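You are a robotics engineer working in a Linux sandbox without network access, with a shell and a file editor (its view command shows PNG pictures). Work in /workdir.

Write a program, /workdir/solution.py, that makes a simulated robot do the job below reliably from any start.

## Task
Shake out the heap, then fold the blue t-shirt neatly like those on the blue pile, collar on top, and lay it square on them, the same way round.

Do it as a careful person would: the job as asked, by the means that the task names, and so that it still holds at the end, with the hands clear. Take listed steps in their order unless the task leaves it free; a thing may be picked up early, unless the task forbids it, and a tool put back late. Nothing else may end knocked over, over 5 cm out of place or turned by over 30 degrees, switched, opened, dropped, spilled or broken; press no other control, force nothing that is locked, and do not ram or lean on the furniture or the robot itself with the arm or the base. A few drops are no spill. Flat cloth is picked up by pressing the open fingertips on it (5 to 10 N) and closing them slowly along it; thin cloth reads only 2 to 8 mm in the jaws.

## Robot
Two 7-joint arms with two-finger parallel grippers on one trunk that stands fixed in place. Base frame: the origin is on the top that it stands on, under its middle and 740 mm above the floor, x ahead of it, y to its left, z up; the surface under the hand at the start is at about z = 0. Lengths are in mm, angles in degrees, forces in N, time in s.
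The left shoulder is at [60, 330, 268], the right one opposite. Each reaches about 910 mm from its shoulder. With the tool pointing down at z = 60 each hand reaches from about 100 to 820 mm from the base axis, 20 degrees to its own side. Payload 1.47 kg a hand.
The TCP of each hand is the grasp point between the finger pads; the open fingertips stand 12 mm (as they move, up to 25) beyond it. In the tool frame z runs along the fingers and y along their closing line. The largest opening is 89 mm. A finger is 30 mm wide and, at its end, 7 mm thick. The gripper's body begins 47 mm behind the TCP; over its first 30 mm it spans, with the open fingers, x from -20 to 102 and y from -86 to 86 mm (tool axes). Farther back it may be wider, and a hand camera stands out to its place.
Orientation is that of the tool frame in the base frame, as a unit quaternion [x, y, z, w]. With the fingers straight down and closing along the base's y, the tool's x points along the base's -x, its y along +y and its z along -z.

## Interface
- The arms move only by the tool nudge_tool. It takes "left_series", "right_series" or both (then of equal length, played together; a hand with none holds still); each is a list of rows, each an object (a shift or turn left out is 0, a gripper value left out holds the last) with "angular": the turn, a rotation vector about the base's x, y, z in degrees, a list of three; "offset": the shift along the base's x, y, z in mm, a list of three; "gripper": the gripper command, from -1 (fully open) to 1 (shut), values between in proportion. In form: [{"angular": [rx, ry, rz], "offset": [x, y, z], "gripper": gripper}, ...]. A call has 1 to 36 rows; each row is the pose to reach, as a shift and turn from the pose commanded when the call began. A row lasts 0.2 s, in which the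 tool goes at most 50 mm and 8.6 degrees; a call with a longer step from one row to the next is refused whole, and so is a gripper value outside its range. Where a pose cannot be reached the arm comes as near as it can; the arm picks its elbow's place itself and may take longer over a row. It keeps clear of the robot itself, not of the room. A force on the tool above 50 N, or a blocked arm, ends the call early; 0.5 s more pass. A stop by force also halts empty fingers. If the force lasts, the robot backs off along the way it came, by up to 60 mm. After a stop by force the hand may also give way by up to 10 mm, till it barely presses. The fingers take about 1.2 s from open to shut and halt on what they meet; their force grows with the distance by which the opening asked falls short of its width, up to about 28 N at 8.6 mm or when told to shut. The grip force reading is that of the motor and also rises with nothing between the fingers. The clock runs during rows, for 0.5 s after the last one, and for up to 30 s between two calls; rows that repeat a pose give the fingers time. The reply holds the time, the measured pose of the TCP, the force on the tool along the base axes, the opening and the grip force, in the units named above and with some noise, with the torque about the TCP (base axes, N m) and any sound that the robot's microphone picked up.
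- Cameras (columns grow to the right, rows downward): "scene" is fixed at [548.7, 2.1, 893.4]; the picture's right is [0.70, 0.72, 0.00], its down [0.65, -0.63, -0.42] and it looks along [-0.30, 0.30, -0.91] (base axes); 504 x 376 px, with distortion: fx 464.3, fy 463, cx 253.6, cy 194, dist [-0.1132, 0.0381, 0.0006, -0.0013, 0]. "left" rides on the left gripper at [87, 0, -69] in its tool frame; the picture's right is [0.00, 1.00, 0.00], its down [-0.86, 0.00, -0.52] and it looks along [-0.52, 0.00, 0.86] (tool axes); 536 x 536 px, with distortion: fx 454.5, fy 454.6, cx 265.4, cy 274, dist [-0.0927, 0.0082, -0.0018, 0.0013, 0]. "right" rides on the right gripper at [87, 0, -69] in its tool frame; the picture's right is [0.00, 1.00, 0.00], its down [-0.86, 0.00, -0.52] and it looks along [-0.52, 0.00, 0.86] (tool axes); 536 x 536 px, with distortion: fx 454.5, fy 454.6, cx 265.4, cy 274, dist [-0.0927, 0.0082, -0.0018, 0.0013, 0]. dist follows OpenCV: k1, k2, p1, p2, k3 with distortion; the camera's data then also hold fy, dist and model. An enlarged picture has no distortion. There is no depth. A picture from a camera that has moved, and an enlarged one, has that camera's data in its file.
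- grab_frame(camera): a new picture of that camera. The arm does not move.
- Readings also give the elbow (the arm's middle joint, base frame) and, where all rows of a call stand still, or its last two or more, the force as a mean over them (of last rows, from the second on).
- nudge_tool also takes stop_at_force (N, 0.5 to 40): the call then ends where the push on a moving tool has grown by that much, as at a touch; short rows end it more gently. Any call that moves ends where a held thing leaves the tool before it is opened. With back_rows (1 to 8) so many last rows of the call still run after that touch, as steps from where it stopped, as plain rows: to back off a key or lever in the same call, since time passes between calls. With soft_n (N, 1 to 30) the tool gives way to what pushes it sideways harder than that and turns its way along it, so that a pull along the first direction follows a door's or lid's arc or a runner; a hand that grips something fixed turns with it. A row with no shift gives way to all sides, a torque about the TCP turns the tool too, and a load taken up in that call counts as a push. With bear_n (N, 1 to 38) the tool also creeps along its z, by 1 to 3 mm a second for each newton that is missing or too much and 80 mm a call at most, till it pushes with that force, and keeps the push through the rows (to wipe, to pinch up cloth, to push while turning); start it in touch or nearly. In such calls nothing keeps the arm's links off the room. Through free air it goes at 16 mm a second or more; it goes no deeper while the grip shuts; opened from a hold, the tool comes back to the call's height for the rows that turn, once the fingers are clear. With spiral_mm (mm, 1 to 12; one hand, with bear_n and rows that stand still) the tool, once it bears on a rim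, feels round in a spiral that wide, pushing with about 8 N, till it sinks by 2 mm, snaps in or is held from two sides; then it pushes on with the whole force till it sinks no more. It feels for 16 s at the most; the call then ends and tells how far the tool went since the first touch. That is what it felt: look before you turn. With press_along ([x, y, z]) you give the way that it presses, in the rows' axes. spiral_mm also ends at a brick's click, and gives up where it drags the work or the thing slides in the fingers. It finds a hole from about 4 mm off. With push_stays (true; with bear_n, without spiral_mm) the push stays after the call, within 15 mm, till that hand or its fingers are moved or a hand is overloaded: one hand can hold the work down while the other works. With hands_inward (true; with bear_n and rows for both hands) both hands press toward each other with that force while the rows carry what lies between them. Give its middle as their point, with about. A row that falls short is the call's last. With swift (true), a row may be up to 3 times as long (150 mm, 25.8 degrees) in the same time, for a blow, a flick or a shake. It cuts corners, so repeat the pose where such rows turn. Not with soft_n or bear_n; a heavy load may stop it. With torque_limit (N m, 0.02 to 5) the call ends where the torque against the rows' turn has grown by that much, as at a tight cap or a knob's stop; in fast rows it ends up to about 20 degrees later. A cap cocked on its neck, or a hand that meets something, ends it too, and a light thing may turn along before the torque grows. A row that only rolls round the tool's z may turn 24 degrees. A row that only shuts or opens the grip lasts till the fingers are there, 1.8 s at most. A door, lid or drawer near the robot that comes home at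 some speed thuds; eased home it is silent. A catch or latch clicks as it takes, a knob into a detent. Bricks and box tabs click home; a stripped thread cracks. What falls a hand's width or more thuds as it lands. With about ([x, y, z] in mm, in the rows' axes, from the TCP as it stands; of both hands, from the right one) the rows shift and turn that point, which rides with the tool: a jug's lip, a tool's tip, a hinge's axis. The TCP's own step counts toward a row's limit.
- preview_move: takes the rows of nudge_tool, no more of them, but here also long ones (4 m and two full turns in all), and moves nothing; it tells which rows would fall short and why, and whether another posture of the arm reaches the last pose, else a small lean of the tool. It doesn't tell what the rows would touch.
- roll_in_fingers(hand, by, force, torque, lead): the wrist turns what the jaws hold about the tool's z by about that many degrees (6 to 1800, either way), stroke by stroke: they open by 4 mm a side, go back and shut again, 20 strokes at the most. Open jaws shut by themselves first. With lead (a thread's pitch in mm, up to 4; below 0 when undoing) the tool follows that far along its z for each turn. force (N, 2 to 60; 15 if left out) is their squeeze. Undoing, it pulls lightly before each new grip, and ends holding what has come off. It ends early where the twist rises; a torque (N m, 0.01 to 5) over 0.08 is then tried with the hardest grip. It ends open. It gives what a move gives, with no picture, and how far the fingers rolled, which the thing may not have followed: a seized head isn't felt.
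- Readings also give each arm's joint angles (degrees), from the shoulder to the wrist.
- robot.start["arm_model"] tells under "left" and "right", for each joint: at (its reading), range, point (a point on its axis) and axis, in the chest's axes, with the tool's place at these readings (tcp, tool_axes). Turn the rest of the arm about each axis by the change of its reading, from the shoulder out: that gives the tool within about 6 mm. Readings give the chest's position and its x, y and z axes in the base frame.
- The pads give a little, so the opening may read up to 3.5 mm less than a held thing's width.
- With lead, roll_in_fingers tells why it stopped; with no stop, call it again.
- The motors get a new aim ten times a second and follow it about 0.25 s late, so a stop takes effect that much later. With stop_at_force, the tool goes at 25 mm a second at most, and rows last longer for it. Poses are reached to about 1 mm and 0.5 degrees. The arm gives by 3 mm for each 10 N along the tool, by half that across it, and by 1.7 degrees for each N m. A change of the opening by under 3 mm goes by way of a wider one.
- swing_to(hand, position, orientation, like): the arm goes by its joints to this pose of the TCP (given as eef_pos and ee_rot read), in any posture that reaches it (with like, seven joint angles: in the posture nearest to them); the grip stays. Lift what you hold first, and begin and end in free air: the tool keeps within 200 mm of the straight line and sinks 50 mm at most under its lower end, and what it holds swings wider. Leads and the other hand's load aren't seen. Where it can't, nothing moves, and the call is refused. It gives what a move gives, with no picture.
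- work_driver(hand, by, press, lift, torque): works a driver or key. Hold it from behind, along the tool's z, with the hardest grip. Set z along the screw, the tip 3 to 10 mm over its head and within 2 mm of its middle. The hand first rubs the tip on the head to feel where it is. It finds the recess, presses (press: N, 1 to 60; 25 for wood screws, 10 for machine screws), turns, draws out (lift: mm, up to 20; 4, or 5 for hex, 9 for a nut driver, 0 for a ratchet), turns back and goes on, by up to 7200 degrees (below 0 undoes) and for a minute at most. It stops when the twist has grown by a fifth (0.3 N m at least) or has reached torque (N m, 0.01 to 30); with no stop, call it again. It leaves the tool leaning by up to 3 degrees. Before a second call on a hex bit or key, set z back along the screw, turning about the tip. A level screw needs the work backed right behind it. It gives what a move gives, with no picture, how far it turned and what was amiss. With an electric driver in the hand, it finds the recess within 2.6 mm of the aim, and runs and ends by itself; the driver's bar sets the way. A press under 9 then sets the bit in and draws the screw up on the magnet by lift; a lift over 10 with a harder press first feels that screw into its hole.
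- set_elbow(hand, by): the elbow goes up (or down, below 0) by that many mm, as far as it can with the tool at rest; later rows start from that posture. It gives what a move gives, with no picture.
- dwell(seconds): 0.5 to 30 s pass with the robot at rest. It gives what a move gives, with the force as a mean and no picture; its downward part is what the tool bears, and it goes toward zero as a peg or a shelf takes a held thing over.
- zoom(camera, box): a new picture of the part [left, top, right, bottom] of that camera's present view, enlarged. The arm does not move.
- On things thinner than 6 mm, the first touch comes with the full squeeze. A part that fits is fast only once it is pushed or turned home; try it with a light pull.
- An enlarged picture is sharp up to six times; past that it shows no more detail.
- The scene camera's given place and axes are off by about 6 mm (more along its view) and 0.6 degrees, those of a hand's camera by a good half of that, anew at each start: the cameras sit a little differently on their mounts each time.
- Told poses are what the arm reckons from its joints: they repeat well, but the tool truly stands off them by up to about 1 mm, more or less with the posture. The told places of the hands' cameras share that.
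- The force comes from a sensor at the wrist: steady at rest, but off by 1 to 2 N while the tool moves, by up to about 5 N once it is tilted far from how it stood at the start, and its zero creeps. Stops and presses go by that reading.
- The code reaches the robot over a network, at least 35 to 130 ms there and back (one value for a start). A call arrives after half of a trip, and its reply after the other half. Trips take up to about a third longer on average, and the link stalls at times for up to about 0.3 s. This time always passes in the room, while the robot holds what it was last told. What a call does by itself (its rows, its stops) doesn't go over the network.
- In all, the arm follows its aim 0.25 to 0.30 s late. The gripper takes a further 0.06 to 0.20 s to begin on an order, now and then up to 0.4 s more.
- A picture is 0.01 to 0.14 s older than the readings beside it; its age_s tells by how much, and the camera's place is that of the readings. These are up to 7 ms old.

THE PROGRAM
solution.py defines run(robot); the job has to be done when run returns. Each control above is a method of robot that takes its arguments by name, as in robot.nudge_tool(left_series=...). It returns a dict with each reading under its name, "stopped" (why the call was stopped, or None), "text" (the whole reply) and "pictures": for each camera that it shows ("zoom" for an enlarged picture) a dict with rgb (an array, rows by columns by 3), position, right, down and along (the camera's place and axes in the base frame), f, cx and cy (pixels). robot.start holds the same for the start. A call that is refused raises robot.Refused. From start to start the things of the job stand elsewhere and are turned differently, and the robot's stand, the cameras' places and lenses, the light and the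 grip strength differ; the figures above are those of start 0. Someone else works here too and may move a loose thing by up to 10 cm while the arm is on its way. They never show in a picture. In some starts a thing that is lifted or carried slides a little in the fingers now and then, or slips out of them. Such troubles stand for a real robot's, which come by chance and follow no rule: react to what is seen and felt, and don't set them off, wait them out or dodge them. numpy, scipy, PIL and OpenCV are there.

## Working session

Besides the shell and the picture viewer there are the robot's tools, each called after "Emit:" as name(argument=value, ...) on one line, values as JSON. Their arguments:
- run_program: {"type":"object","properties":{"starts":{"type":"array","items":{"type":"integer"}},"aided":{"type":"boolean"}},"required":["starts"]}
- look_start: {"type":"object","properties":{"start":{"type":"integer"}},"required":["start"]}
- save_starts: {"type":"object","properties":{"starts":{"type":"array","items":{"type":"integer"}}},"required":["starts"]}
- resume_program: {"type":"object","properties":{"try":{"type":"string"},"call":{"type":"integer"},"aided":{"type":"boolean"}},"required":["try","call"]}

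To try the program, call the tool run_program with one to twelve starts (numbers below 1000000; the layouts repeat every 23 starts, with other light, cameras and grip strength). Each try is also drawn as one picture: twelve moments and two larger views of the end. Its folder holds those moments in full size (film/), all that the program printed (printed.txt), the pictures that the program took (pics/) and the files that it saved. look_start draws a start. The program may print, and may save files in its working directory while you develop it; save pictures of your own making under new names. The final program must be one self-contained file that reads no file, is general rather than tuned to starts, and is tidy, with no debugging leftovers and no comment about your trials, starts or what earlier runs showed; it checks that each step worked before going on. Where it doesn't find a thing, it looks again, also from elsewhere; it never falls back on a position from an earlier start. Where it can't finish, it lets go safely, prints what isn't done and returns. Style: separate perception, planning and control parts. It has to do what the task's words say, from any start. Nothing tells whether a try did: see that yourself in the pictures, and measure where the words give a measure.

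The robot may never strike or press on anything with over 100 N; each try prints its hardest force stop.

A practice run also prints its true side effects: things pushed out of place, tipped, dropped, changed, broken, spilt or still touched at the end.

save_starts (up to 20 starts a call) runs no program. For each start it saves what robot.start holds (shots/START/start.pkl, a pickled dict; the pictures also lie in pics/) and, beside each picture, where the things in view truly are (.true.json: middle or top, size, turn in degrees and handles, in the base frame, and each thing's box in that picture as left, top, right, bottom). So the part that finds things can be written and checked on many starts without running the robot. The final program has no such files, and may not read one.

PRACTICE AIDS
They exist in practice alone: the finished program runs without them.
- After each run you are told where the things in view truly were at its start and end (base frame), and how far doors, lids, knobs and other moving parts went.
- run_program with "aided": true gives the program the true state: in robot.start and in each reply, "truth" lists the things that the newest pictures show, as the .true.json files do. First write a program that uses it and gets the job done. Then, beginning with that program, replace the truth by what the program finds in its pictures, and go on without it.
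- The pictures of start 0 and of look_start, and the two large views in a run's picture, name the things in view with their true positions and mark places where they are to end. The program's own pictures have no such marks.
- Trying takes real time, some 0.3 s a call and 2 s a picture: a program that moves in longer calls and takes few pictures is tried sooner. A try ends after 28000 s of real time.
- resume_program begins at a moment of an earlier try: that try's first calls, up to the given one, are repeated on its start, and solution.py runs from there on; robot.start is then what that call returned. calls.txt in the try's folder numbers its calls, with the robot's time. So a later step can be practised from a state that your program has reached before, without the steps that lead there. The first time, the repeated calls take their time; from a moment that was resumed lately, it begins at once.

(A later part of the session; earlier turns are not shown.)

```bash
cd /workdir/dev; cat parts/f_job.py
```

```text
# ---------------------------------------------------------------------------------------------------
# The job
# ---------------------------------------------------------------------------------------------------

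class Job:
    """Each stage looks at the shirt, does one thing to it and names the stage that comes next."""

    ROUNDS = 70
    PATIENCE = 620.0
    TIME_TO_SPREAD = 150.0

    def __init__(self, robot):
        self.robot = robot
        self.planner = ArmPlanner(robot.start)
        self.hands = Hands(robot, self.planner)
        self.ground = Ground()
        self.pile = self.region = self.patch = self.frame = self.workplaces = self.towed = None
        self.shakes = self.drags = self.sleeve_folds = self.smoothings = 0
        self.last_held = np.full((2, 2), 1e4)
        self.on_pile = False
        self.survey_shots, self.areas_flung = [], []
        self.open_sides = ()
        self.flaw = "the shirt does not lie folded on the pile"
        self.dice = np.random.default_rng(0)

    def run(self):
        """Go through the stages; tells what is amiss at the end, or None."""
        stage, setbacks = self.survey, 0
        for _ in range(self.ROUNDS):
            if stage is None or (stage in (self.survey, self.spread, self.take_off) and not self.has_time(0.0)):
                break
            try:
                stage, setbacks = stage(), 0
            except Setback as setback:
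                print(f"Setback: {setback}")
                self.let_go()
                setbacks += 1
                if setbacks == 3 and stage != self.survey:
                    stage, setbacks = self.start_over("the last step failed three times"), 0
        return self.flaw

    def has_time(self, seconds=TIME_TO_SPREAD):
        return self.hands.reading["time"] + seconds < self.PATIENCE

    def start_over(self, reason):
        print(f"Starting over: {reason}.")
        self.shakes, self.areas_flung, self.towed = self.shakes + 1, [], None
        return self.take_off if self.on_pile else self.spread

    # Looking

    def view(self, region, height=0.0, cell=2.0):
        hand, goals = self.planner.viewpoint(region, self.hands.stances())
        self.hands.travel(goals)
        self.hands.set_gaps({hand: OPEN})
        shot, half = self.hands.shot(hand), np.ptp(region, axis=0).max() / 2 + 110
        self.ground.add(shot)
        return hand, TopView(shot, (region.min(0) + region.max(0)) / 2, half, height, cell)

    def look_round(self):
        """Pictures all round, for which only the wrists turn."""
        shots = [self.hands.shot(camera) for camera in ("scene",) + HANDS]
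        for hand in HANDS:
            arm, joints = self.planner.arms[hand], self.hands.stances()[hand].joints
            rolls = sorted(wrap(joints[6] + np.array([120.0, 240.0])).clip(-165, 165), key=lambda r: abs(r - joints[6]))
            for roll in rolls:
                self.hands.swing(hand, arm.stance(np.r_[joints[:6], roll]))
                shots.append(self.hands.shot(hand))
        for shot in shots:
            self.ground.add(shot)
        return shots

    def ground_in(self, view, with_pile=False):
        """The part of a view that shows the table, without the pile unless that is asked for."""
        allowed = self.planner.table.inside(view.xy) > (-80 if with_pile else -20)
        if self.pile is not None and not with_pile:
            share = (self.pile.height - view.height) / (view.camera[2] - view.height)
            on_top = view.xy + share * (view.camera[:2] - view.xy)
            allowed &= (self.pile.distance(view.xy) > 18) & (self.pile.distance(on_top) > 18)
        return allowed

    def cloth_in(self, view, with_pile=False):
        return view.patches(self.ground_in(view, with_pile))

    def survey(self):
        self.pile = None
        shots = self.look_round()
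        self.survey_shots += shots
        self.planner.table = find_table(self.survey_shots[:35])
        print("table", [(round(heading(n)), round(o)) for n, o in self.planner.table.edges], len(self.planner.table.walls))  # dbg
        patches = [p for shot in shots for p in self.cloth_in(TopView(shot, (400, 100), 650, 30.0, 2.5))]
        piles = [box for box in map(folded_shirt, patches) if box is not None]
        if not piles:
            piles = [Box(Frame(p.emblem.mean(0) - [110, 0], 0), 220, 220, 30.0)
                     for p in sorted(patches, key=lambda p: -len(p.emblem))[:1] if len(p.emblem) > 100]
        if not piles:
            self.look_elsewhere()
            raise Setback("the pile is not in sight")
        self.pile = piles[0]
        self.measure_pile(with_height=True)
        self.region = self.search(shots)
        return self.spread

    def look_elsewhere(self):
        """Bring a camera over some other part of the table, for the next look round."""
        spots = self.dice.uniform((150, -450), (650, 450), (40, 2))
        self.view(surroundings(spots[self.planner.table.inside(spots).clip(0, 120).argmax()][None], 100))

    def search(self, shots):
        """The region of the largest piece of cloth, other than the pile, that the shots show."""
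        patches = [p for shot in shots for p in self.cloth_in(TopView(shot, (400, 100), 650, 10.0, 4.0))]
        if not patches:
            self.look_elsewhere()
            raise Setback("the shirt is not in sight")
        return surroundings(max(patches, key=lambda p: p.area * (1.0 if p.whole else 0.5)).outline, 35)

    def measure_pile(self, with_height=False):
        for margin in (45, 130):
            hand, view = self.view(densify(self.pile.corners(margin), 50), self.pile.height, 1.5)
            found = [p for p in self.cloth_in(view, with_pile=True) if p.whole and folded_shirt(p)]
            if found:
                break
        else:
            raise Setback("the pile is not where it was")
        patch = min(found, key=lambda p: norm(p.centre - self.pile.centre))
        if with_height:
            patch = self.at_true_height(hand, patch)
        self.pile = self.planner.pile = folded_shirt(patch)
        self.workplaces = None
        print("pile", self.pile.centre.round(), round(self.pile.frame.angle, 1), round(self.pile.length), round(self.pile.width), round(self.pile.height))  # dbg

    def at_true_height(self, hand, patch):
        """The pile's patch redrawn at its own height, which a second view from beside the first gives."""
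        def redrawn(shot, height):
            found = self.cloth_in(TopView(shot, patch.centre, 220, height, 1.5), with_pile=True)
            found = [p for p in found if 0.8 < len(p.emblem) / len(patch.emblem) < 1.25]
            if not found:
                raise Setback("the pile could not be measured")
            return min(found, key=lambda p: norm(p.centre - patch.centre))

        points = lifted(surroundings(patch.emblem, 40), patch.view.height)
        second = self.planner.beside(hand, self.hands.stances(), self.hands.pose(hand), points)
        self.hands.follow([Step({hand: second})])
        height = emblem_height(patch, redrawn(self.hands.shot(hand), patch.view.height))
        return redrawn(patch.view.shot, height)

    def shirt(self):
        """The shirt as it lies now."""
        for attempt in range(4):
            if self.patch is not None:
                break
            if self.region is None:
                self.region = self.search(self.look_round())
            patches = self.cloth_in(self.view(self.region, 4.0)[1])
            if not patches:
                self.region = None
            elif patches[0].whole or attempt == 3:
                self.patch, self.region = patches[0], surroundings(patches[0].outline, 35)
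            else:
                self.region = surroundings(patches[0].outline, 60)
        if self.patch is None:
            raise Setback("the shirt is not in sight")
        return self.patch

    def room(self):
        return Room(self.planner, self.pile, self.ground.things(self.planner.table))

    def places(self):
        """The workplaces for shaking and for folding, on ground that has been seen to be clear."""
        for _ in range(3 if self.workplaces is None else 0):
            finder = WorkplaceFinder(self.room())
            self.workplaces = {"shake": finder.for_shaking(), "fold": finder.for_folding()}
            regions = [surroundings(places[0].outline, 30) for places in self.workplaces.values()]
            print("places", len(self.ground.things(self.planner.table)), [(p.frame.origin.round().tolist(), p.frame.angle, round(p.margin)) for ps in self.workplaces.values() for p in ps], [round(self.ground.share_unseen(r), 2) for r in regions])  # dbg
            unseen = max(regions, key=self.ground.share_unseen)
            if self.ground.share_unseen(unseen) < 0.12:
                break
            self.view(unseen)
        return self.workplaces

    # Handling

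    def best_of(self, options):
        """Of (grips, steps, hands, extra) options, the first that can be done with ease, else the easiest."""
        best = None
        for grips, steps, choices, extra in options:
            plan = self.planner.plan(approach_steps(grips) + steps + release_steps(steps[-1], 30.0),
                                     self.hands.stances(), choices)
            print("  plan", plan.hands, plan.turns, round(max(plan.margin, -999)))  # dbg
            if plan.margin > (best[1].margin if best else -8) and self.planner.can_begin(plan, self.hands.stances()):
                best = grips, plan, extra
                if plan.margin > 5:
                    break
        return best

    def set_out(self, plan, gaps):
        goals = self.planner.first_stances(plan, self.hands.stances())
        self.hands.set_gaps(dict(zip(plan.hands, gaps)))
        self.hands.travel(goals)

    def grasp(self, grips, plan):
        """Bring the hands over the grips, see that the cloth is still there, and pinch it."""
        patch, self.patch = self.shirt(), None
        self.set_out(plan, [grip.gap for grip in grips])
        for hand, grip in zip(plan.hands, grips):
            view = TopView(self.hands.shot(hand), grip.xy, 70, patch.view.height)
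            if differs(patch, view, self.ground_in(view, self.on_pile) & (norm(view.xy - grip.xy) < 60)):
                self.region = surroundings(patch.outline, 100)
                raise Setback("the cloth has been moved")
        return self.hands.take(plan.assign(approach_steps(grips))[1].poses, dict(zip(plan.hands, grips)))

    def let_go(self):
        """Lower what the hands hold, open them and lift them clear."""
        def lowered(pose):
            floor = 45 + self.pile.height * (self.pile.distance(pose.position[:2]) < 40)
            return pose.moved(z=min(0.0, floor - pose.position[2]))

        self.patch = None
        shut = [hand for hand in HANDS if self.hands.gaps[hand] < 10]
        poses = {hand: self.hands.pose(hand) for hand in shut if self.hands.opening(hand) > Hands.HOLDING}
        try:
            if poses:
                self.region = None
                self.hands.follow([Step({hand: lowered(pose) for hand, pose in poses.items()})])
        except Setback as setback:
            print(f"Setback: {setback}")
        try:
            self.hands.set_gaps({hand: PINCH_GAP for hand in shut})
            self.hands.rise()
        except Setback as setback:
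            print(f"Setback: {setback}")

    # Spreading

    def spread(self):
        self.places()
        patch = self.shirt()
        hem = find_hem(patch) if self.shakes else None
        print("spread: area", round(patch.area / 1000), "hem", hem and round(hem[1]), "print", patch.shows_print())  # dbg
        if self.areas_flung and self.lies_flat(patch):
            if not patch.shows_print():
                self.open_sides, self.sleeve_folds = (1, -1), 0
                return self.fold_sleeves
            self.turn_over(patch)
        elif hem is None:
            self.shake_out(patch, patch.print_frame())
        elif patch.area < max(self.areas_flung, default=0) + 4000:
            self.shake_out(patch, Frame(hem[0].at(-320, 0), hem[0].angle))
        else:
            self.fling(patch, *hem)
        return self.spread

    def lies_flat(self, patch):
        self.frame, misfit = fit_shirt(patch, self.frame)
        length = self.frame.local(patch.outline)[:, 0].max()
        print("  flat? length", round(length), "misfit", round(misfit, 1), self.frame)  # dbg
        return misfit < 6.5 and length > SHIRT_LENGTH - 45 and patch.area > 122000

    def is_new(self, grips):
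        """Whether the grips differ from those of the last shake."""
        return any(norm(self.last_held - grip.xy).min() > 70 for grip in grips)

    def shake_out(self, patch, chest=None):
        """Take the cloth at two places, draw it taut, shake it and lay it down."""
        heaped, again = patch.area < HEAP_AREA, self.shakes > 0
        pairs = ([] if heaped or not again else corner_grips(patch, self.dice)) + [end_grips(patch)]
        pairs = [pair for pair in pairs if self.is_new(pair)] or pairs
        if chest and patch.area > 78000 and self.is_new(shoulder_grips(patch, chest)):
            pairs = [shoulder_grips(patch, chest)] + pairs * (self.drags > 1)
        places = self.places()["shake"] + self.places()["fold"] * again

        def options():
            leaning = list(with_leans(pairs[0]))[1:]
            for pair, place, order in itertools.product(pairs + leaning, places, (1, -1)):
                carry = Carry(pair[::order], place)
                carry.half -= 8 * (not heaped)
                lift = [carry.step(carry.middle, 125, 0.0)]
                carry.half += np.clip(185 - carry.half, 0, 60) * (heaped and not again)
                lift += carry.through([HANG])
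                narrow = carry.through(LAY + [HANG]) * again
                carry.half = SLEEVE_GRIP
                wide = carry.through([HANG]) + carry.shake() + carry.through(LAY)
                yield carry.grips, lift + narrow + wide, [HANDS], (lift, carry)

        found = self.best_of(options())
        if found is None:
            return self.drag(pairs[0])
        grips, plan, (lift, carry) = found
        self.grasp(grips, plan)
        self.shakes, self.drags, self.areas_flung = self.shakes + 1, 0, []
        self.hands.follow(plan.assign(lift))
        self.hands.check_hold(HANDS)
        if min(map(self.hands.opening, HANDS)) < Hands.FIRM:
            carry.half -= 25
        self.hands.follow(plan.assign(carry.through([HANG], pace=20.0)), stop_at_force=2.7)
        carry.half = norm(self.hands.pose("left").position - self.hands.pose("right").position) / 2
        self.hands.follow(plan.assign(carry.shake() + carry.through(LAY)))
        self.hands.release(HANDS, 30.0)
        self.last_held = np.array([self.hands.pose(hand).position[:2] for hand in HANDS])
        self.region = carry.place.frame.world(densify(np.array([(90, -190), (460, -300), (460, 300), (90, 190)]), 50))

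    def drag(self, wanted):
        """Draw the cloth with one hand, so that two wanted grips come into reach."""
        middle = self.places()["fold"][0].frame.at(230, 0)

        def options():
            for grip, way in drag_ways(self.patch, wanted, middle, self.room()):
                steps = [Step((grip.pose(grip.xy + share * way, z),)) for share, z in ((0, 40), (1, 30), (1, 12))]
                yield [grip], steps, None, (steps, way)

        found = self.best_of(options())
        if found is None:
            raise Setback("the cloth is out of reach")
        grips, plan, (steps, way) = found
        outline = self.patch.outline
        self.grasp(grips, plan)
        self.drags, self.last_held = self.drags + 1, drawn_along(self.last_held, grips[0].xy, way)
        self.hands.follow(plan.assign(steps))
        self.hands.release(plan.hands, 30.0)
        self.region = surroundings(np.vstack([outline, drawn_along(outline, grips[0].xy, way)]), 35)

    def fling(self, patch, hem, width):
        """Take the hem by its corners, shake the shirt and throw it out on its front."""
        corners = [Grip(hem.at(edge_along(patch, hem.at(-60, t), hem.angle) - 60 - 8, t), hem.angle + 180)
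                   for t in (width / 2 - 18, 18 - width / 2)]
        face_down = -1 if patch.shows_print() else 1

        def options(flip):
            places = self.places()["fold"]
            for pair, path, place in itertools.product(with_leans(corners), (FLING, SHORT_FLING), places):
                carry = Carry(pair[::flip * place.left_side], place)
                lift = [carry.step(carry.middle, 60, 0.0)]
                carry.half = min(carry.half + 4, HEM_GRIP)
                lift += [carry.step(place.frame.at(RAISE[0], 0), 225, 0.5)] + carry.through([RAISE])
                throw = carry.through(path, pace=140.0, swift=True)
                yield carry.grips, lift + throw, [HANDS], (place, lift, throw)

        found = self.best_of(options(face_down)) or self.best_of(options(-face_down))
        if found is None:
            return self.drag(corners) if self.drags < 2 else self.shake_out(patch)
        grips, plan, (place, lift, throw) = found
        self.grasp(grips, plan)
        self.drags, self.last_held = 0, np.full((2, 2), 1e4)
        self.hands.follow(plan.assign(lift))
        self.hands.check_hold(HANDS)
        self.hands.follow(plan.assign(throw))
        self.hands.release(HANDS, 30.0, [20.0 * place.frame.along] * 2)
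        self.frame = place.frame
        self.areas_flung.append(patch.area)
        self.region = surroundings(place.frame.world(OUTLINE), 35)

    def turn_over(self, patch):
        folds = [fold for side in (1, -1) for fold in side_fold(patch, self.frame, side, self.pile.width).leaning()]
        found = self.best_of((fold.grips, turning_steps(fold.grips), None, None) for fold in folds)
        if found is None:
            return self.shake_out(patch)
        grips, plan, _ = found
        self.grasp(grips, plan)
        self.areas_flung = []
        self.hands.follow(plan.assign(turning_steps(grips)))
        self.hands.release(plan.hands, 30.0)

    # Folding

    def fold(self, folds, by_parts=()):
        """Do the first of the folds that is in reach; failing that, the parts one after the other."""
        found = self.best_of((fold.grips, fold.steps(), None, fold) for fold in folds)
        if found is not None:
            grips, plan, fold = found
            self.hands.follow(plan.assign(fold.steps(self.grasp(grips, plan))))
            self.hands.release(plan.hands, 22.0, fold.wipes)
        elif by_parts:
            for part in by_parts:
                self.fold(part.leaning())
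        else:
            raise Setback("the edge to be folded is out of reach")

    def still_flat(self, patch):
        self.frame, misfit = fit_shirt(patch, self.frame, self.open_sides)
        print("side: misfit", round(misfit, 1), self.frame)  # dbg
        return misfit < 9 and not patch.shows_print()

    def fold_sleeves(self):
        patch = self.shirt()
        if not self.still_flat(patch):
            return self.start_over("the shirt no longer lies flat")
        fold = sleeve_fold(patch, self.frame)
        if not fold.grips:
            return self.fold_side
        self.sleeve_folds += 1
        if self.sleeve_folds > 3:
            return self.start_over("a sleeve does not stay folded in")
        self.fold([fold], fold.parts())
        return self.fold_sleeves

    def fold_side(self):
        patch = self.shirt()
        if not self.still_flat(patch):
            return self.start_over("the shirt no longer lies flat")
        fold = side_fold(patch, self.frame, self.open_sides[0], self.pile.width + 4)
        self.fold(fold.leaning(), fold.parts())
        self.open_sides = self.open_sides[1:]
        return self.fold_side if self.open_sides else self.fold_half

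    def fold_half(self):
        patch = self.shirt()
        strip = fit_box(patch, self.frame.angle)
        frame = strip.frame  # dbg
        print("half: strip", round(strip.length), round(strip.width), "out", round(strip.distance(patch.outline).max()), [(s, round(edge_along(patch, frame.at(s, 0), frame.angle + 90)), round(edge_along(patch, frame.at(s, 0), frame.angle - 90))) for s in (60, 130, 200, 300, 400)])  # dbg
        flaw = shape_flaw(patch, strip, SHIRT_LENGTH, self.pile.width + 4)
        if flaw and self.has_time():
            return self.start_over(flaw)
        self.fold(half_folds(patch, strip))
        lower_half = Box(Frame(strip.centre, strip.frame.angle), strip.length / 2, strip.width)
        self.region = densify(lower_half.corners(50), 50)
        return self.transfer

    # Stacking

    def transfer(self):
        if self.on_pile:
            self.patch = self.pile_top()
            return self.tow(self.towed)
        if self.towed is None or self.pile.distance(self.towed.corners()).min() > 80:
            self.measure_pile()
        patch = self.shirt()
        bundle = folded_shirt(patch)
        if bundle is None:
            print("transfer: none")  # dbg
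            return self.start_over("the last fold went awry")
        print("transfer: bundle", round(bundle.length), round(bundle.width), "out", round(bundle.distance(patch.outline).max()), "emblem", len(patch.emblem) and bundle.frame.local(patch.emblem.mean(0)).round(), len(patch.emblem) * 4)  # dbg
        flaw = shape_flaw(patch, bundle, self.pile.length + 6, self.pile.width + 11)
        return self.start_over(flaw) if flaw and self.has_time() else self.tow(bundle)

    def tow(self, bundle):
        """Draw the folded shirt onto the pile, or a part of the way if that takes more than one grip."""
        tow = Tow(bundle, self.pile)
        tracks = tow.tracks(self.room())

        def best(ways):
            return self.best_of(([tow.grip], steps, None, steps) for steps in ways)

        whole = best(map(tow.steps_onto_pile, tracks))
        found = whole or best(tow.steps_along(track[:len(track) // parts])
                              for parts in (2, 3, 5) for track in tracks if len(track) > 3 * parts)
        if found is None:
            raise Setback("the pile is out of reach")
        grips, plan, steps = found
        self.grasp(grips, plan)
        try:
            self.hands.follow(plan.assign(steps[:-1]))
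            self.hands.check_hold(plan.hands)
            self.hands.follow(plan.assign(steps[-1:]), stop_at_force=2.5)
        finally:
            end = self.hands.pose(plan.hands[0])
            self.towed = tow.bundle_at(end.position[:2], end.yaw - plan.turns[0])
            self.region = densify(self.towed.corners(50), 50)
            self.on_pile, self.smoothings = self.pile.distance(end.position[:2]) < 25, 0
        self.hands.release(plan.hands, 35.0)
        return self.inspect if whole else self.transfer

    def pile_top(self):
        """The cloth that lies on the pile, together with the pile."""
        for margin in (45, 150):
            view = self.view(densify(self.pile.corners(margin), 50), self.pile.height + 18, 1.5)[1]
            patches = [p for p in self.cloth_in(view, with_pile=True) if p.depth_at(self.pile.centre[None])[0] > 0]
            if patches and (patches[0].whole or margin > 45):
                return patches[0]
        raise Setback("the pile is not where it was")

    def inspect(self):
        patch = self.pile_top()
        stacking = Stacking.of(patch, self.pile)
        if stacking is None:
            return self.start_over("the print does not show")
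        box, local = fit_box(patch, self.pile.frame.angle), self.pile.frame.local(patch.outline)  # dbg
        print("inspect: box", round(box.length), round(box.width), round(box.frame.angle - self.pile.frame.angle, 1), "s", local[:, 0].min().round(), (local[:, 0].max() - self.pile.length).round(), "t", (local[:, 1].min() + self.pile.width / 2).round(), (local[:, 1].max() - self.pile.width / 2).round(), "emblem", stacking.emblem.round(), round(len(patch.emblem) * 2.25), "slack", round(stacking.slack), "skew", round(stacking.skew))  # dbg
        if stacking.slack > 4 and stacking.overhang < 24 and self.smoothings < 2:
            self.smooth(stacking)
            return self.inspect
        if stacking.flaw() and self.has_time():
            return self.start_over(stacking.flaw())
        self.flaw = stacking.flaw()
        return None

    def smooth(self, stacking):
        """Set the fingertips lightly on both sides of the ridge and spread them, more to the side that has room."""
        frame = Frame(self.pile.frame.world(stacking.emblem + [25 * self.smoothings - 25, 0]), self.pile.frame.angle)
        floor, gap = self.pile.height + 6, np.interp(stacking.slack, (4, 12, 20), (66, 48, 40))
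        self.smoothings += 1
        rehearsal = smoothing_steps(frame, HOVER - 20, [gap]) + smoothing_steps(frame, floor, [gap, OPEN])
        plan = self.planner.plan(rehearsal, self.hands.stances())
        if plan.margin < 0:
            return
        hand = plan.hands[0]
        self.set_out(plan, [gap])
        self.hands.follow(plan.assign(smoothing_steps(frame, floor + 42, [gap])))
        touch = plan.assign([replace(rehearsal[1], pace=10.0)])
        self.hands.follow(touch, stop_at_force=2)
        z = floor + self.hands.pose(hand).position[2] - touch[0].poses[hand].position[2]
        print("  contact", round(z - floor))  # dbg
        self.hands.follow(plan.assign(smoothing_steps(frame, z, [*np.arange(gap, OPEN, 6), OPEN, OPEN, OPEN],
                                                      np.clip(-stacking.aside / 40, -0.14, 0.14))))
        self.hands.rise()

    def take_off(self):
        """Draw the shirt off the pile by its near end and lay it on the table."""
        self.patch = self.pile_top()
        middle = self.places()["shake"][0].frame.at(260, 0)
        ways = ways_off_pile(self.patch, self.pile, middle)
        found = self.best_of(([grip], steps, None, steps) for grip, steps in ways)
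        if found is None:
            raise Setback("the pile is out of reach")
        grips, plan, steps = found
        self.grasp(grips, plan)
        self.hands.follow(plan.assign(steps))
        self.hands.check_hold(plan.hands)
        self.hands.release(plan.hands, 30.0)
        self.on_pile = False
        self.measure_pile()
        self.region = surroundings(np.array([middle]), 230)
        return self.spread


def run(robot):
    flaw = Job(robot).run()
    print(f"Not done: {flaw}." if flaw else "The shirt lies folded on the pile.")
```

```bash
cd /workdir/dev; cat parts/e_control.py; cat parts/c_arms.py
```

```text
# ---------------------------------------------------------------------------------------------------
# Control
# ---------------------------------------------------------------------------------------------------

class Hands:
    """Moves the arms and checks that they did as they were told."""

    HOLDING = 1.0
    FIRM = 2.1

    def __init__(self, robot, planner):
        self.robot, self.planner = robot, planner
        self.reading = robot.start
        self.gaps = {hand: self.opening(hand) for hand in HANDS}

    def opening(self, hand):
        return self.reading[hand + "_finger_gap"]

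    def stances(self):
        return {hand: self.planner.arms[hand].stance(np.array(self.reading[hand + "_joint angles"])) for hand in HANDS}

    def pose(self, hand, near_yaw=0.0):
        axes = Rotation.from_quat(self.reading[hand + "_ee_rot"]).as_matrix()
        return Pose.of(np.array(self.reading[hand + "_eef_pos"]), axes, self.gaps[hand], near_yaw)

    def shot(self, camera, picture=None):
        picture = picture or self.robot.grab_frame(camera=camera)["pictures"][camera]
        links = Spheres.join([MAST] + [stance.links() if hand == camera else stance.body(self.gaps[hand])
                                       for hand, stance in self.stances().items()])
        return Shot(picture, camera in HANDS, Spheres(links.centres, links.radii + 5))

    def _call(self, control, **arguments):
        try:
            self.reading = control(**arguments)
        except self.robot.Refused as refusal:
            raise Setback(f"the robot refused a move: {refusal}") from refusal

    def follow(self, steps, **options):
        """Pass through steps whose poses are keyed by hand. Cloth that slips out does not end the motion."""
        for swift, group in itertools.groupby(steps, lambda step: step.swift):
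            group = list(group)
            poses, rows = {hand: self.pose(hand, pose.yaw) for hand, pose in group[0].poses.items()}, []
            for step in group:
                n = max([step.least_rows] + [int(np.ceil(max(norm(goal.position - poses[hand].position) / step.pace,
                                                             poses[hand].turn_to(goal) / 8.0)))
                                             for hand, goal in step.poses.items()])
                rows += [{hand: poses[hand].toward(goal, (i + 1) / n) for hand, goal in step.poses.items()}
                         for i in range(n)]
                poses = step.poses
            for first in range(0, len(rows), 36):
                self._send(rows[first:first + 36], **options, **({"swift": True} if swift else {}))
                if self.reading["stopped"] and "stop_at_force" in options:
                    return
                if self.reading["stopped"]:
                    raise Setback(self.reading["stopped"])
                for hand, goal in rows[first:first + 36][-1].items():
                    if norm(goal.position - self.pose(hand).position) > 14:
                        raise Setback(f"the {hand} hand fell short of its goal")

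    def _send(self, rows, **options):
        series = {}
        for hand in rows[0]:
            if self.planner.nears_wall(hand, self.stances()[hand], [row[hand] for row in rows]):
                raise Setback(f"the {hand} arm would come too near a wall")
            start = self.pose(hand, rows[0][hand].yaw)
            series[hand + "_series"] = [{
                "offset": (row[hand].position - start.position).tolist(),
                "angular": np.degrees(turn_vector(row[hand].axes @ start.axes.T)).tolist(),
                "gripper": float(np.clip(1 - 2 * row[hand].gap / OPEN, -1, 1))} for row in rows]
        self._call(self.robot.nudge_tool, **series, **options)
        self.gaps.update({hand: pose.gap for hand, pose in rows[-1].items()})

    def set_gaps(self, gaps):
        poses = {hand: self.pose(hand).moved(gap=gap) for hand, gap in gaps.items() if abs(gap - self.gaps[hand]) > 3}
        if poses:
            self.follow([Step(poses)])

    def rise(self):
        """Lift the hands that are low: straight up, or else away from the other arm."""
        def lift(hand, aside):
            pose, post = self.pose(hand), self.planner.arms[other(hand)].shoulder
            return pose.moved(aside * unit((pose.position - post)[:2]), HOVER - pose.position[2])

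        for aside in (0.0, 100.0):
            low = {hand: lift(hand, aside) for hand in HANDS if self.pose(hand).position[2] < HOVER - 40}
            try:
                return self.follow([Step(low)] if low else [])
            except Setback:
                if aside:
                    raise

    def swing(self, hand, goal):
        """Go to a stance by the joints, in pieces short enough for the tool to keep near a straight line."""
        arm, start = self.planner.arms[hand], self.stances()[hand]
        middle = arm.stance((start.joints + goal.joints) / 2)
        for stance in [middle] * int(norm(middle.tcp - (start.tcp + goal.tcp) / 2) > 130) + [goal]:
            try:
                self.reading = self.robot.swing_to(hand=hand, position=stance.tcp.tolist(), like=stance.joints.tolist(),
                                                   orientation=Rotation.from_matrix(stance.axes).as_quat().tolist())
            except self.robot.Refused:
                print("refused", hand, self.stances()[hand].joints.round(), stance.joints.round(), self.stances()[other(hand)].joints.round())  # dbg
                self.glide(hand, stance)
            if self.reading["stopped"] or norm(self.pose(hand).position - stance.tcp) > 14:
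                raise Setback(f"the {hand} arm did not finish its swing")

    def glide(self, hand, goal):
        """Lead the tool, in rows, along the way that a swing to a stance would take."""
        arm, start, poses = self.planner.arms[hand], self.stances()[hand], [self.pose(hand)]
        count = 3 + int(np.abs(goal.joints - start.joints).max() / 30)
        for joints in np.linspace(start.joints, goal.joints, count)[1:]:
            stance = arm.stance(joints)
            poses.append(Pose.of(stance.tcp, stance.axes, self.gaps[hand], poses[-1].yaw))
        self.follow([Step({hand: pose}) for pose in poses[1:]])

    def travel(self, goals):
        """Bring the arms to stances; a hand without one stays."""
        self.rise()
        stances = self.stances()
        goals = {hand: goals[hand] if hand in goals and np.abs(goals[hand].joints - now.joints).max() > 1 else now
                 for hand, now in stances.items()}
        for hand, goal in self.planner.route(stances, goals):
            self.swing(hand, goal)

    def pinch(self, grips):
        """Press the open fingertips on the cloth and shut them slowly along it."""
        series, shares = {}, np.array([0, 0, 0, 0.2, 0.4, 0.6, 0.8, 1, 1, 1])
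        for hand, grip in grips.items():
            series[hand + "_series"] = [{"gripper": float(1 - 2 * grip.gap * (1 - shut) / OPEN),
                                         "offset": lifted(grip.creep * crept * direction(grip.inward), 0).tolist(),
                                         "angular": [0, 0, 0.3 * (i % 2)]}
                                        for i, (shut, crept) in enumerate(zip(shares[1:], shares))]
            self.gaps[hand] = 0.0
        self._call(self.robot.nudge_tool, bear_n=6, **series)

    def take(self, down, grips):
        """Go down to poses keyed by hand and pinch. A hand with a poor hold tries again deeper; tells by how much."""
        deeper, on_pile = dict.fromkeys(down, 0.0), any(grip.on_pile for grip in grips.values())
        for attempt in range(3):
            if attempt:
                opened = {hand: self.pose(hand, pose.yaw).moved(z=4, gap=pose.gap) for hand, pose in down.items()}
                self.follow([Step(opened, least_rows=2),
                             Step({hand: pose.moved(z=50 if on_pile else 25) for hand, pose in down.items()})])
                down = {hand: pose.moved(7 * direction(grips[hand].inward)) for hand, pose in down.items()}
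                deeper.update({hand: 7.0 * attempt for hand in down})
            if on_pile:
                self.follow([Step({hand: pose.moved(z=50) for hand, pose in down.items()})])
                self.follow([Step(down, pace=10.0)], stop_at_force=2)
            else:
                self.follow([Step(down)])
            self.pinch({hand: grips[hand] for hand in down})
            print("pinch", {hand: self.opening(hand) for hand in down})  # dbg
            down = {hand: pose for hand, pose in down.items()
                    if self.opening(hand) < max(self.FIRM, 0.0 if attempt else grips[hand].thickness)}
            if not down:
                break
        if any(self.opening(hand) < self.HOLDING for hand in down):
            raise Setback("the fingers got no hold of the cloth")
        return list(deeper.values())

    def release(self, hands, gap, wipes=()):
        steps = release_steps(Step(tuple(self.pose(hand) for hand in hands)), gap, wipes)
        self.follow([replace(step, poses=dict(zip(hands, step.poses))) for step in steps])

    def check_hold(self, hands):
        if any(self.opening(hand) < self.HOLDING for hand in hands):
            raise Setback("the cloth slipped out of the fingers")


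# ---------------------------------------------------------------------------------------------------
# Planning: the arms
# ---------------------------------------------------------------------------------------------------

HOVER = 165.0
MAST = Spheres(np.array([(-10.0, 0.0, z) for z in range(30, 750, 45)]), np.array([55.0] * 2 + [22.0] * 14))


@dataclass
class Stance:
    """An arm at given joint angles."""
    joints: np.ndarray
    tcp: np.ndarray
    axes: np.ndarray
    points: np.ndarray
    joint_axes: np.ndarray

    def links(self):
        shoulder, elbow, wrist = self.points[[0, 3, 4]]
        centres = np.vstack([np.outer([0.3, 0.65], shoulder * [0, 0, 1]) + shoulder * [1, 1, 0],
                             np.linspace(shoulder, elbow, 4), np.linspace(elbow, wrist, 5)[1:]])
        return Spheres(centres, np.array([70.0] * 5 + [80.0] + [65.0] * 4))

    def hand(self, gap):
        knuckle = 10.0 + 0.4 * gap
        shape = np.array([(0, 0, -240, 55), (0, 0, -170, 52), (0, 0, -100, 52), (0, knuckle, -55, 40),
                          (0, -knuckle, -55, 40), (80, 0, -75, 24), (0, 0, 0, 22)], float)
        return Spheres(self.tcp + shape[:, :3] @ self.axes.T, shape[:, 3])

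    def body(self, gap=OPEN):
        return Spheres.join([self.links(), self.hand(gap)])


class Arm:
    """The kinematics of one arm, from the model that the robot gives."""

    def __init__(self, start, hand):
        model, chest = start["arm_model"][hand], np.array(start["chest position"])
        self.model_joints, self.limits = np.array(model["at"]), np.array(model["range"])
        self.points, self.tcp = np.array(model["point"]) + chest, np.array(model["tcp"]) + chest
        self.joint_axes = np.array([unit(axis) for axis in model["axis"]])
        self.axes = Rotation.from_matrix(np.array(model["tool_axes"]).T).as_matrix()
        self.shoulder = self.points[0]
        self.upper_arm, self.forearm = norm(np.diff(self.points[[0, 3, 4]], axis=0))
        wrist = (self.points[4] - self.tcp) @ self.axes
        self.wrist_aside, self.wrist_behind = norm(wrist[:2]), -wrist[2]

    def stance(self, joints):
        turn, shift, points, axes = np.eye(3), np.zeros(3), [], []
        for point, axis, angle in zip(self.points, self.joint_axes, np.radians(joints - self.model_joints)):
            points.append(turn @ point + shift)
            axes.append(turn @ axis)
            turn = turn @ turn_matrix(axis * angle)
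            shift = points[-1] - turn @ point
        return Stance(joints, turn @ self.tcp + shift, turn @ self.axes, np.array(points), np.array(axes))

    def approach(self, stance, pose, free=np.ones(7), rounds=6):
        """Move to a pose by the least joint motion, as the robot does; gives the stance and the miss."""
        goal = pose.axes
        for left in range(rounds, -1, -1):
            error = np.r_[(pose.position - stance.tcp) / 1000, turn_vector(goal @ stance.axes.T)]
            miss = 1000 * norm(error[:3]) + 300 * norm(error[3:])
            if miss < 1.0 or left == 0:
                return stance, miss
            jacobian = np.vstack([np.cross(stance.joint_axes, stance.tcp - stance.points).T / 1000,
                                  stance.joint_axes.T]) * free
            change = np.degrees(jacobian.T @ np.linalg.solve(jacobian @ jacobian.T + 1e-4 * np.eye(6), error))
            stance = self.stance(stance.joints + change * min(1.0, 25.0 / max(np.abs(change).max(), 1e-9)))

    def posture(self, pose, twist=0.0):
        """The elbow-up stance for a pose, the upper arm twisted as given; None if out of reach."""
        aim = heading(pose.position - self.wrist_behind * pose.axes[:, 2] - self.shoulder)
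        model_aim = heading(self.joint_axes[1]) - 90.0
        base = wrap(self.model_joints[0] + np.sign(self.joint_axes[0, 2]) * (aim - model_aim))
        guess = self.stance(np.array([base, 0, twist, 120, 0, 60, 0.0]))
        roll = np.degrees(Rotation.from_matrix(pose.axes @ guess.axes.T).as_rotvec() @ guess.joint_axes[6])
        guess = self.stance(guess.joints + roll * np.eye(7)[6])
        stance, miss = self.approach(guess, pose, 1 - np.eye(7)[2], rounds=14)
        return self.stance(np.r_[stance.joints[:6], wrap(stance.joints[6])]) if miss < 2 else None


@dataclass
class Step:
    """Poses to pass through together, one for each grip, and the mm that a row may cover on the way."""
    poses: tuple
    pace: float = 45.0
    swift: bool = False
    least_rows: int = 1


@dataclass
class Plan:
    """Who carries out a list of steps: for each grip the hand, its half turn and its first stance."""
    hands: tuple
    turns: tuple
    stances: tuple
    swept: Spheres
    margin: float

    def assign(self, steps):
        """The steps with their poses keyed by hand."""
        return [replace(step, poses={hand: replace(pose, yaw=pose.yaw + turn)
                                     for hand, turn, pose in zip(self.hands, self.turns, step.poses)})
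                for step in steps]


class ArmPlanner:
    """Rehearses motions on the arm models. A margin is the mm to spare at the tightest spot."""

    AMPLE = 30.0

    def __init__(self, start):
        self.arms = {hand: Arm(start, hand) for hand in HANDS}
        self.cameras = {hand: start["pictures"][hand] for hand in HANDS}
        self.table, self.pile = Table([], []), None
        self.dice = np.random.default_rng(0)

    def wall_margin(self, stance, gap=OPEN):
        tool = stance.hand(gap)
        return min((self.table.wall_distance(stance.points[[3, 4], :2]) - [128, 118]).min(),
                   (self.table.wall_distance(tool.centres[:, :2]) - tool.radii).min() - 15)

    def pile_margin(self, stance, gap):
        """The room between the fingertips and the pile, from beside or from above."""
        if self.pile is None:
            return np.inf
        tip = stance.tcp + tips_beyond_tcp(gap) * stance.axes[:, 2]
        return max(self.pile.distance(tip[:2]) - 22, 2 * (tip[2] - self.pile.height + 4))

    def nears_wall(self, hand, stance, poses):
        """Whether following the poses would bring an arm close to a wall, and closer than it is."""
        least = min(-28.0, self.wall_margin(stance, 0.0) - 10)
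        stances = itertools.accumulate(poses, lambda now, pose: self.arms[hand].approach(now, pose)[0], initial=stance)
        return any(self.wall_margin(now, 0.0) < least for now in stances)

    def margin(self, hand, stance, gap=OPEN):
        """The room from joint limits, full stretch, walls, the pile, the mast and the arm's own base."""
        arm, wrist = self.arms[hand], stance.points[4]
        spare_angle = np.minimum(stance.joints - arm.limits[:, 0], arm.limits[:, 1] - stance.joints).min()
        column = Spheres(stance.links().centres[:3], np.full(3, 70.0))
        return min(4 * (spare_angle - 4), arm.upper_arm + arm.forearm - 6 - norm(wrist - arm.shoulder),
                   self.wall_margin(stance, gap), self.pile_margin(stance, gap), stance.body(gap).gap_to(MAST) - 15,
                   stance.hand(gap).gap_to(column) - 25)

    def rehearse(self, hand, poses):
        """The best way for one arm to follow the poses: its stances and their margin."""
        arm, best = self.arms[hand], (None, -np.inf)
        for twist in (0, -15, 15, -30, 30, -45, 45):
            stance, stances, margin = arm.posture(poses[0], twist), [], np.inf
            if stance is None:
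                break
            for pose in poses:
                stance, miss = arm.approach(stance, pose)
                stances.append(stance)
                margin = min(margin, self.margin(hand, stance, pose.gap), np.inf if miss < 3 else -miss)
                if margin < max(best[1], -60):
                    break
            else:
                best = (stances, margin) if margin > best[1] + 3 else best
            if best[1] > self.AMPLE:
                break
        return best

    def plan(self, steps, stances, choices=None):
        """Find hands and half turns for the steps' grips. The plan's margin is below zero if none will do."""
        count = len(steps[0].poses)
        rows = [steps[0].poses]
        for before, after in zip(steps, steps[1:]):
            pairs = list(zip(before.poses, after.poses))
            n = max(int(max(norm(b.position - a.position) / 110, a.turn_to(b) / 25)) + 1 for a, b in pairs)
            rows += [[a.toward(b, (i + 1) / n) for a, b in pairs] for i in range(n)]
        best, best_score = Plan((), (), (), None, -np.inf), -np.inf
        for hands in choices or itertools.permutations(HANDS, count):
            options = []
            for i, hand in enumerate(hands):
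                tried = [(turn, *self.rehearse(hand, [replace(row[i], yaw=row[i].yaw + turn) for row in rows]))
                         for turn in (0, 180)]
                options.append([(turn, path, margin, [s.body(row[i].gap) for s, row in zip(path, rows)])
                                for turn, path, margin in tried if path])
            for combination in itertools.product(*options):
                turns, paths, margins, bodies = zip(*combination)
                margin = min(margins)
                if count == 2:
                    margin = min(margin, min(a.gap_to(b) for a, b in zip(*bodies)) - 15)
                travel = sum(np.abs(path[0].joints - stances[hand].joints).max() for hand, path in zip(hands, paths))
                score = min(margin, self.AMPLE) - 0.02 * travel
                if score > best_score:
                    swept = Spheres.join([body for part in bodies for body in part])
                    best, best_score = Plan(hands, turns, tuple(path[0] for path in paths), swept, margin), score
        return best

    def swing_margin(self, hand, stances, obstacle):
        """The margin of straight moves in joint angles, not counting what the first and last stance lack."""
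        legs = [np.linspace(a.joints, b.joints, 3 + int(np.abs(b.joints - a.joints).max() / 15))
                for a, b in zip(stances, stances[1:])]
        margins = np.array([(self.margin(hand, s), (s.body(60.0).gap_to(obstacle) - 10) / 4, s.tcp[2] - HOVER + 45)
                            for s in map(self.arms[hand].stance, np.vstack(legs))])
        return float((margins - np.minimum(0, np.minimum(margins[0], margins[-1]) - 5)).min())

    def way(self, hand, start, goal, obstacle, tries):
        """The margin and the stances of a swing; where the straight one is tight, some detours are tried."""
        best = self.swing_margin(hand, [start, goal], obstacle), [goal]
        for _ in range(tries):
            if best[0] > 0:
                break
            joints = start.joints + (goal.joints - start.joints) * self.dice.uniform(0, 1, 7)
            via = self.arms[hand].stance(joints + self.dice.normal(0, 1, 7) * [15, 15, 8, 15, 5, 10, 0])
            if self.margin(hand, via) > best[0] and via.tcp[2] > HOVER and via.axes[2, 2] < -0.5:
                margin = self.swing_margin(hand, [start, via, goal], obstacle)
                best = (margin, [via, goal]) if margin > best[0] else best
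        return best

    def resting_places(self, hand, stance):
        """Stances with the hand raised, round the shoulder on this side of the mast, the nearest first."""
        arm, places = self.arms[hand], []
        for reach, angle in itertools.product((290, 400, 520, 630), np.sign(arm.shoulder[1]) * np.arange(-80, 141, 20)):
            xy = arm.shoulder[:2] + reach * direction(angle)
            place = arm.posture(Pose(lifted(xy, 240), angle - 180, OPEN))
            if place is not None and self.table.inside(xy) > (-150 if reach < 500 else 0):
                places.append(arm.stance(np.r_[place.joints[:6], stance.joints[6]]))
        places = [place for place in places if self.margin(hand, place) > 10]
        return sorted(places, key=lambda place: np.abs(place.joints - stance.joints).max())

    def out_of_the_way(self, stances, room):
        """The first of an idle arm's stances where room(body) is ample, else the best; and that room."""
        rated = []
        for stance in stances:
            rated.append((stance, room(stance.body())))
            if rated[-1][1] > self.AMPLE:
                break
        return max(rated, key=lambda option: option[1])

    def route(self, stances, goals):
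        """Swings (hand, stance) that bring both arms to their goals in turn, by way of a rest if need be."""
        def worked_out(legs, tries):
            now, least, swings = dict(stances), np.inf, []
            for hand, goal in legs:
                least = min(least, goal.body(34.0).gap_to(now[other(hand)].body(34.0)))
                if least < -15:
                    break
                margin, way = self.way(hand, now[hand], goal, now[other(hand)].body(60.0), tries)
                now[hand], least, swings = goal, min(least, margin), swings + [(hand, stance) for stance in way]
            return least, swings

        def candidates():
            direct = [[(hand, goals[hand]) for hand in order if goals[hand] is not stances[hand]]
                      for order in (HANDS, HANDS[::-1])]
            yield from ((legs, tries) for tries in (0, 60) for legs in direct)
            rests = [[(hand, p) for p in self.resting_places(hand, stances[hand])[:12]] for hand in HANDS]
            for hand, rest in filter(None, itertools.chain(*itertools.zip_longest(*rests))):
                yield [(hand, rest), (other(hand), goals[other(hand)]), (hand, goals[hand])], 25

        best, best_margin = None, -15.0
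        for legs, tries in candidates():
            margin, swings = worked_out(legs, tries)
            if margin > 0:
                return swings
            if margin > best_margin:
                best, best_margin = swings, margin
        if best is None:
            raise Setback("the arms have no free way to the next step")
        return best

    def first_stances(self, plan, stances):
        """The plan's first stances, with one that is out of their way for an idle arm."""
        goals = dict(zip(plan.hands, plan.stances))
        for idle in set(HANDS) - set(plan.hands):
            places = [stances[idle]] + self.resting_places(idle, stances[idle])
            goals[idle], room = self.out_of_the_way(places, plan.swept.gap_to)
            if room < -10:
                raise Setback(f"the {idle} arm cannot get out of the way")
        return goals

    def can_begin(self, plan, stances):
        try:
            self.route(stances, self.first_stances(plan, stances))
        except Setback:
            return False
        return True

    def camera_pose(self, xy, height, yaw):
        """The pose that has the hand's camera look straight down from a place."""
        pose = Pose(lifted(xy, height), yaw, OPEN, CAMERA_TILT * direction(yaw + 180))
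        return replace(pose, position=pose.position - pose.axes @ CAMERA_IN_TOOL)

    def share_in_view(self, hand, pose, points):
        axes, tip = pose.axes, np.radians(CAMERA_TILT)
        camera = dict(self.cameras[hand], position=pose.position + axes @ CAMERA_IN_TOOL, right=axes[:, 1],
                      down=axes @ [-np.cos(tip), 0, -np.sin(tip)], along=axes @ [-np.sin(tip), 0, np.cos(tip)])
        return Shot(camera, True).project(points)[2].mean()

    def beside(self, hand, stances, pose, points):
        """A pose beside the given one, for a second view of the same points."""
        def merit(goal):
            stance, miss = self.arms[hand].approach(stances[hand], goal, rounds=10)
            room = min(10.0, self.margin(hand, stance), stance.body().gap_to(stances[other(hand)].body()) - 20)
            return room - miss + 100 * self.share_in_view(hand, goal, points)

        turns = (120, -120, 150, -150, 180, 90, -90, 45, -45, 0)
        return max((pose.moved(115 * direction(pose.yaw + turn)) for turn in turns), key=merit)

    def viewpoint(self, region, stances):
        """A hand, and stances for both arms, that show a region of the table from above."""
        middle, points = (region.min(0) + region.max(0)) / 2, lifted(region, 0)
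        shifts = [np.zeros(2)] + [r * direction(a) for r in (60, 130, 220) for a in range(0, 360, 45)]
        options = []
        for hand, shift, height, skew in itertools.product(HANDS, shifts, (480.0, 580.0, 660.0), range(-90, 91, 30)):
            outward = middle + shift - self.arms[hand].shoulder[:2]
            if 150 < norm(outward) < 700:
                cost = norm(shift) + 0.2 * height + 0.15 * abs(skew) + 0.05 * norm(outward)
                options.append((cost, hand, (middle + shift, height, heading(outward) - 180 + skew)))
        rests = {hand: self.resting_places(hand, stances[hand]) for hand in HANDS}
        best, best_cost = None, np.inf
        for cost, hand, place in sorted(options, key=lambda option: option[0]):
            if cost > best_cost:
                break
            pose = self.camera_pose(*place)
            cost += 6000 * (1 - self.share_in_view(hand, pose, points))
            stance = self.arms[hand].posture(pose) if cost < best_cost else None
            if stance is None or self.margin(hand, stance) < 15:
                continue
            eye, busy = lifted(*place[:2]), stance.body()
            idle, room = self.out_of_the_way([stances[other(hand)]] + rests[other(hand)], lambda body: min(
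                body.gap_to(busy), body.gap_to_sight(eye, points).min() + 15))
            cost += 5 * max(0.0, 10 - room)
            if cost < best_cost and idle.body().gap_to(busy) > 0:
                best, best_cost = (hand, {hand: stance, other(hand): idle}), cost
        if best is None:
            raise Setback("no camera can be brought over the place")
        return best
```

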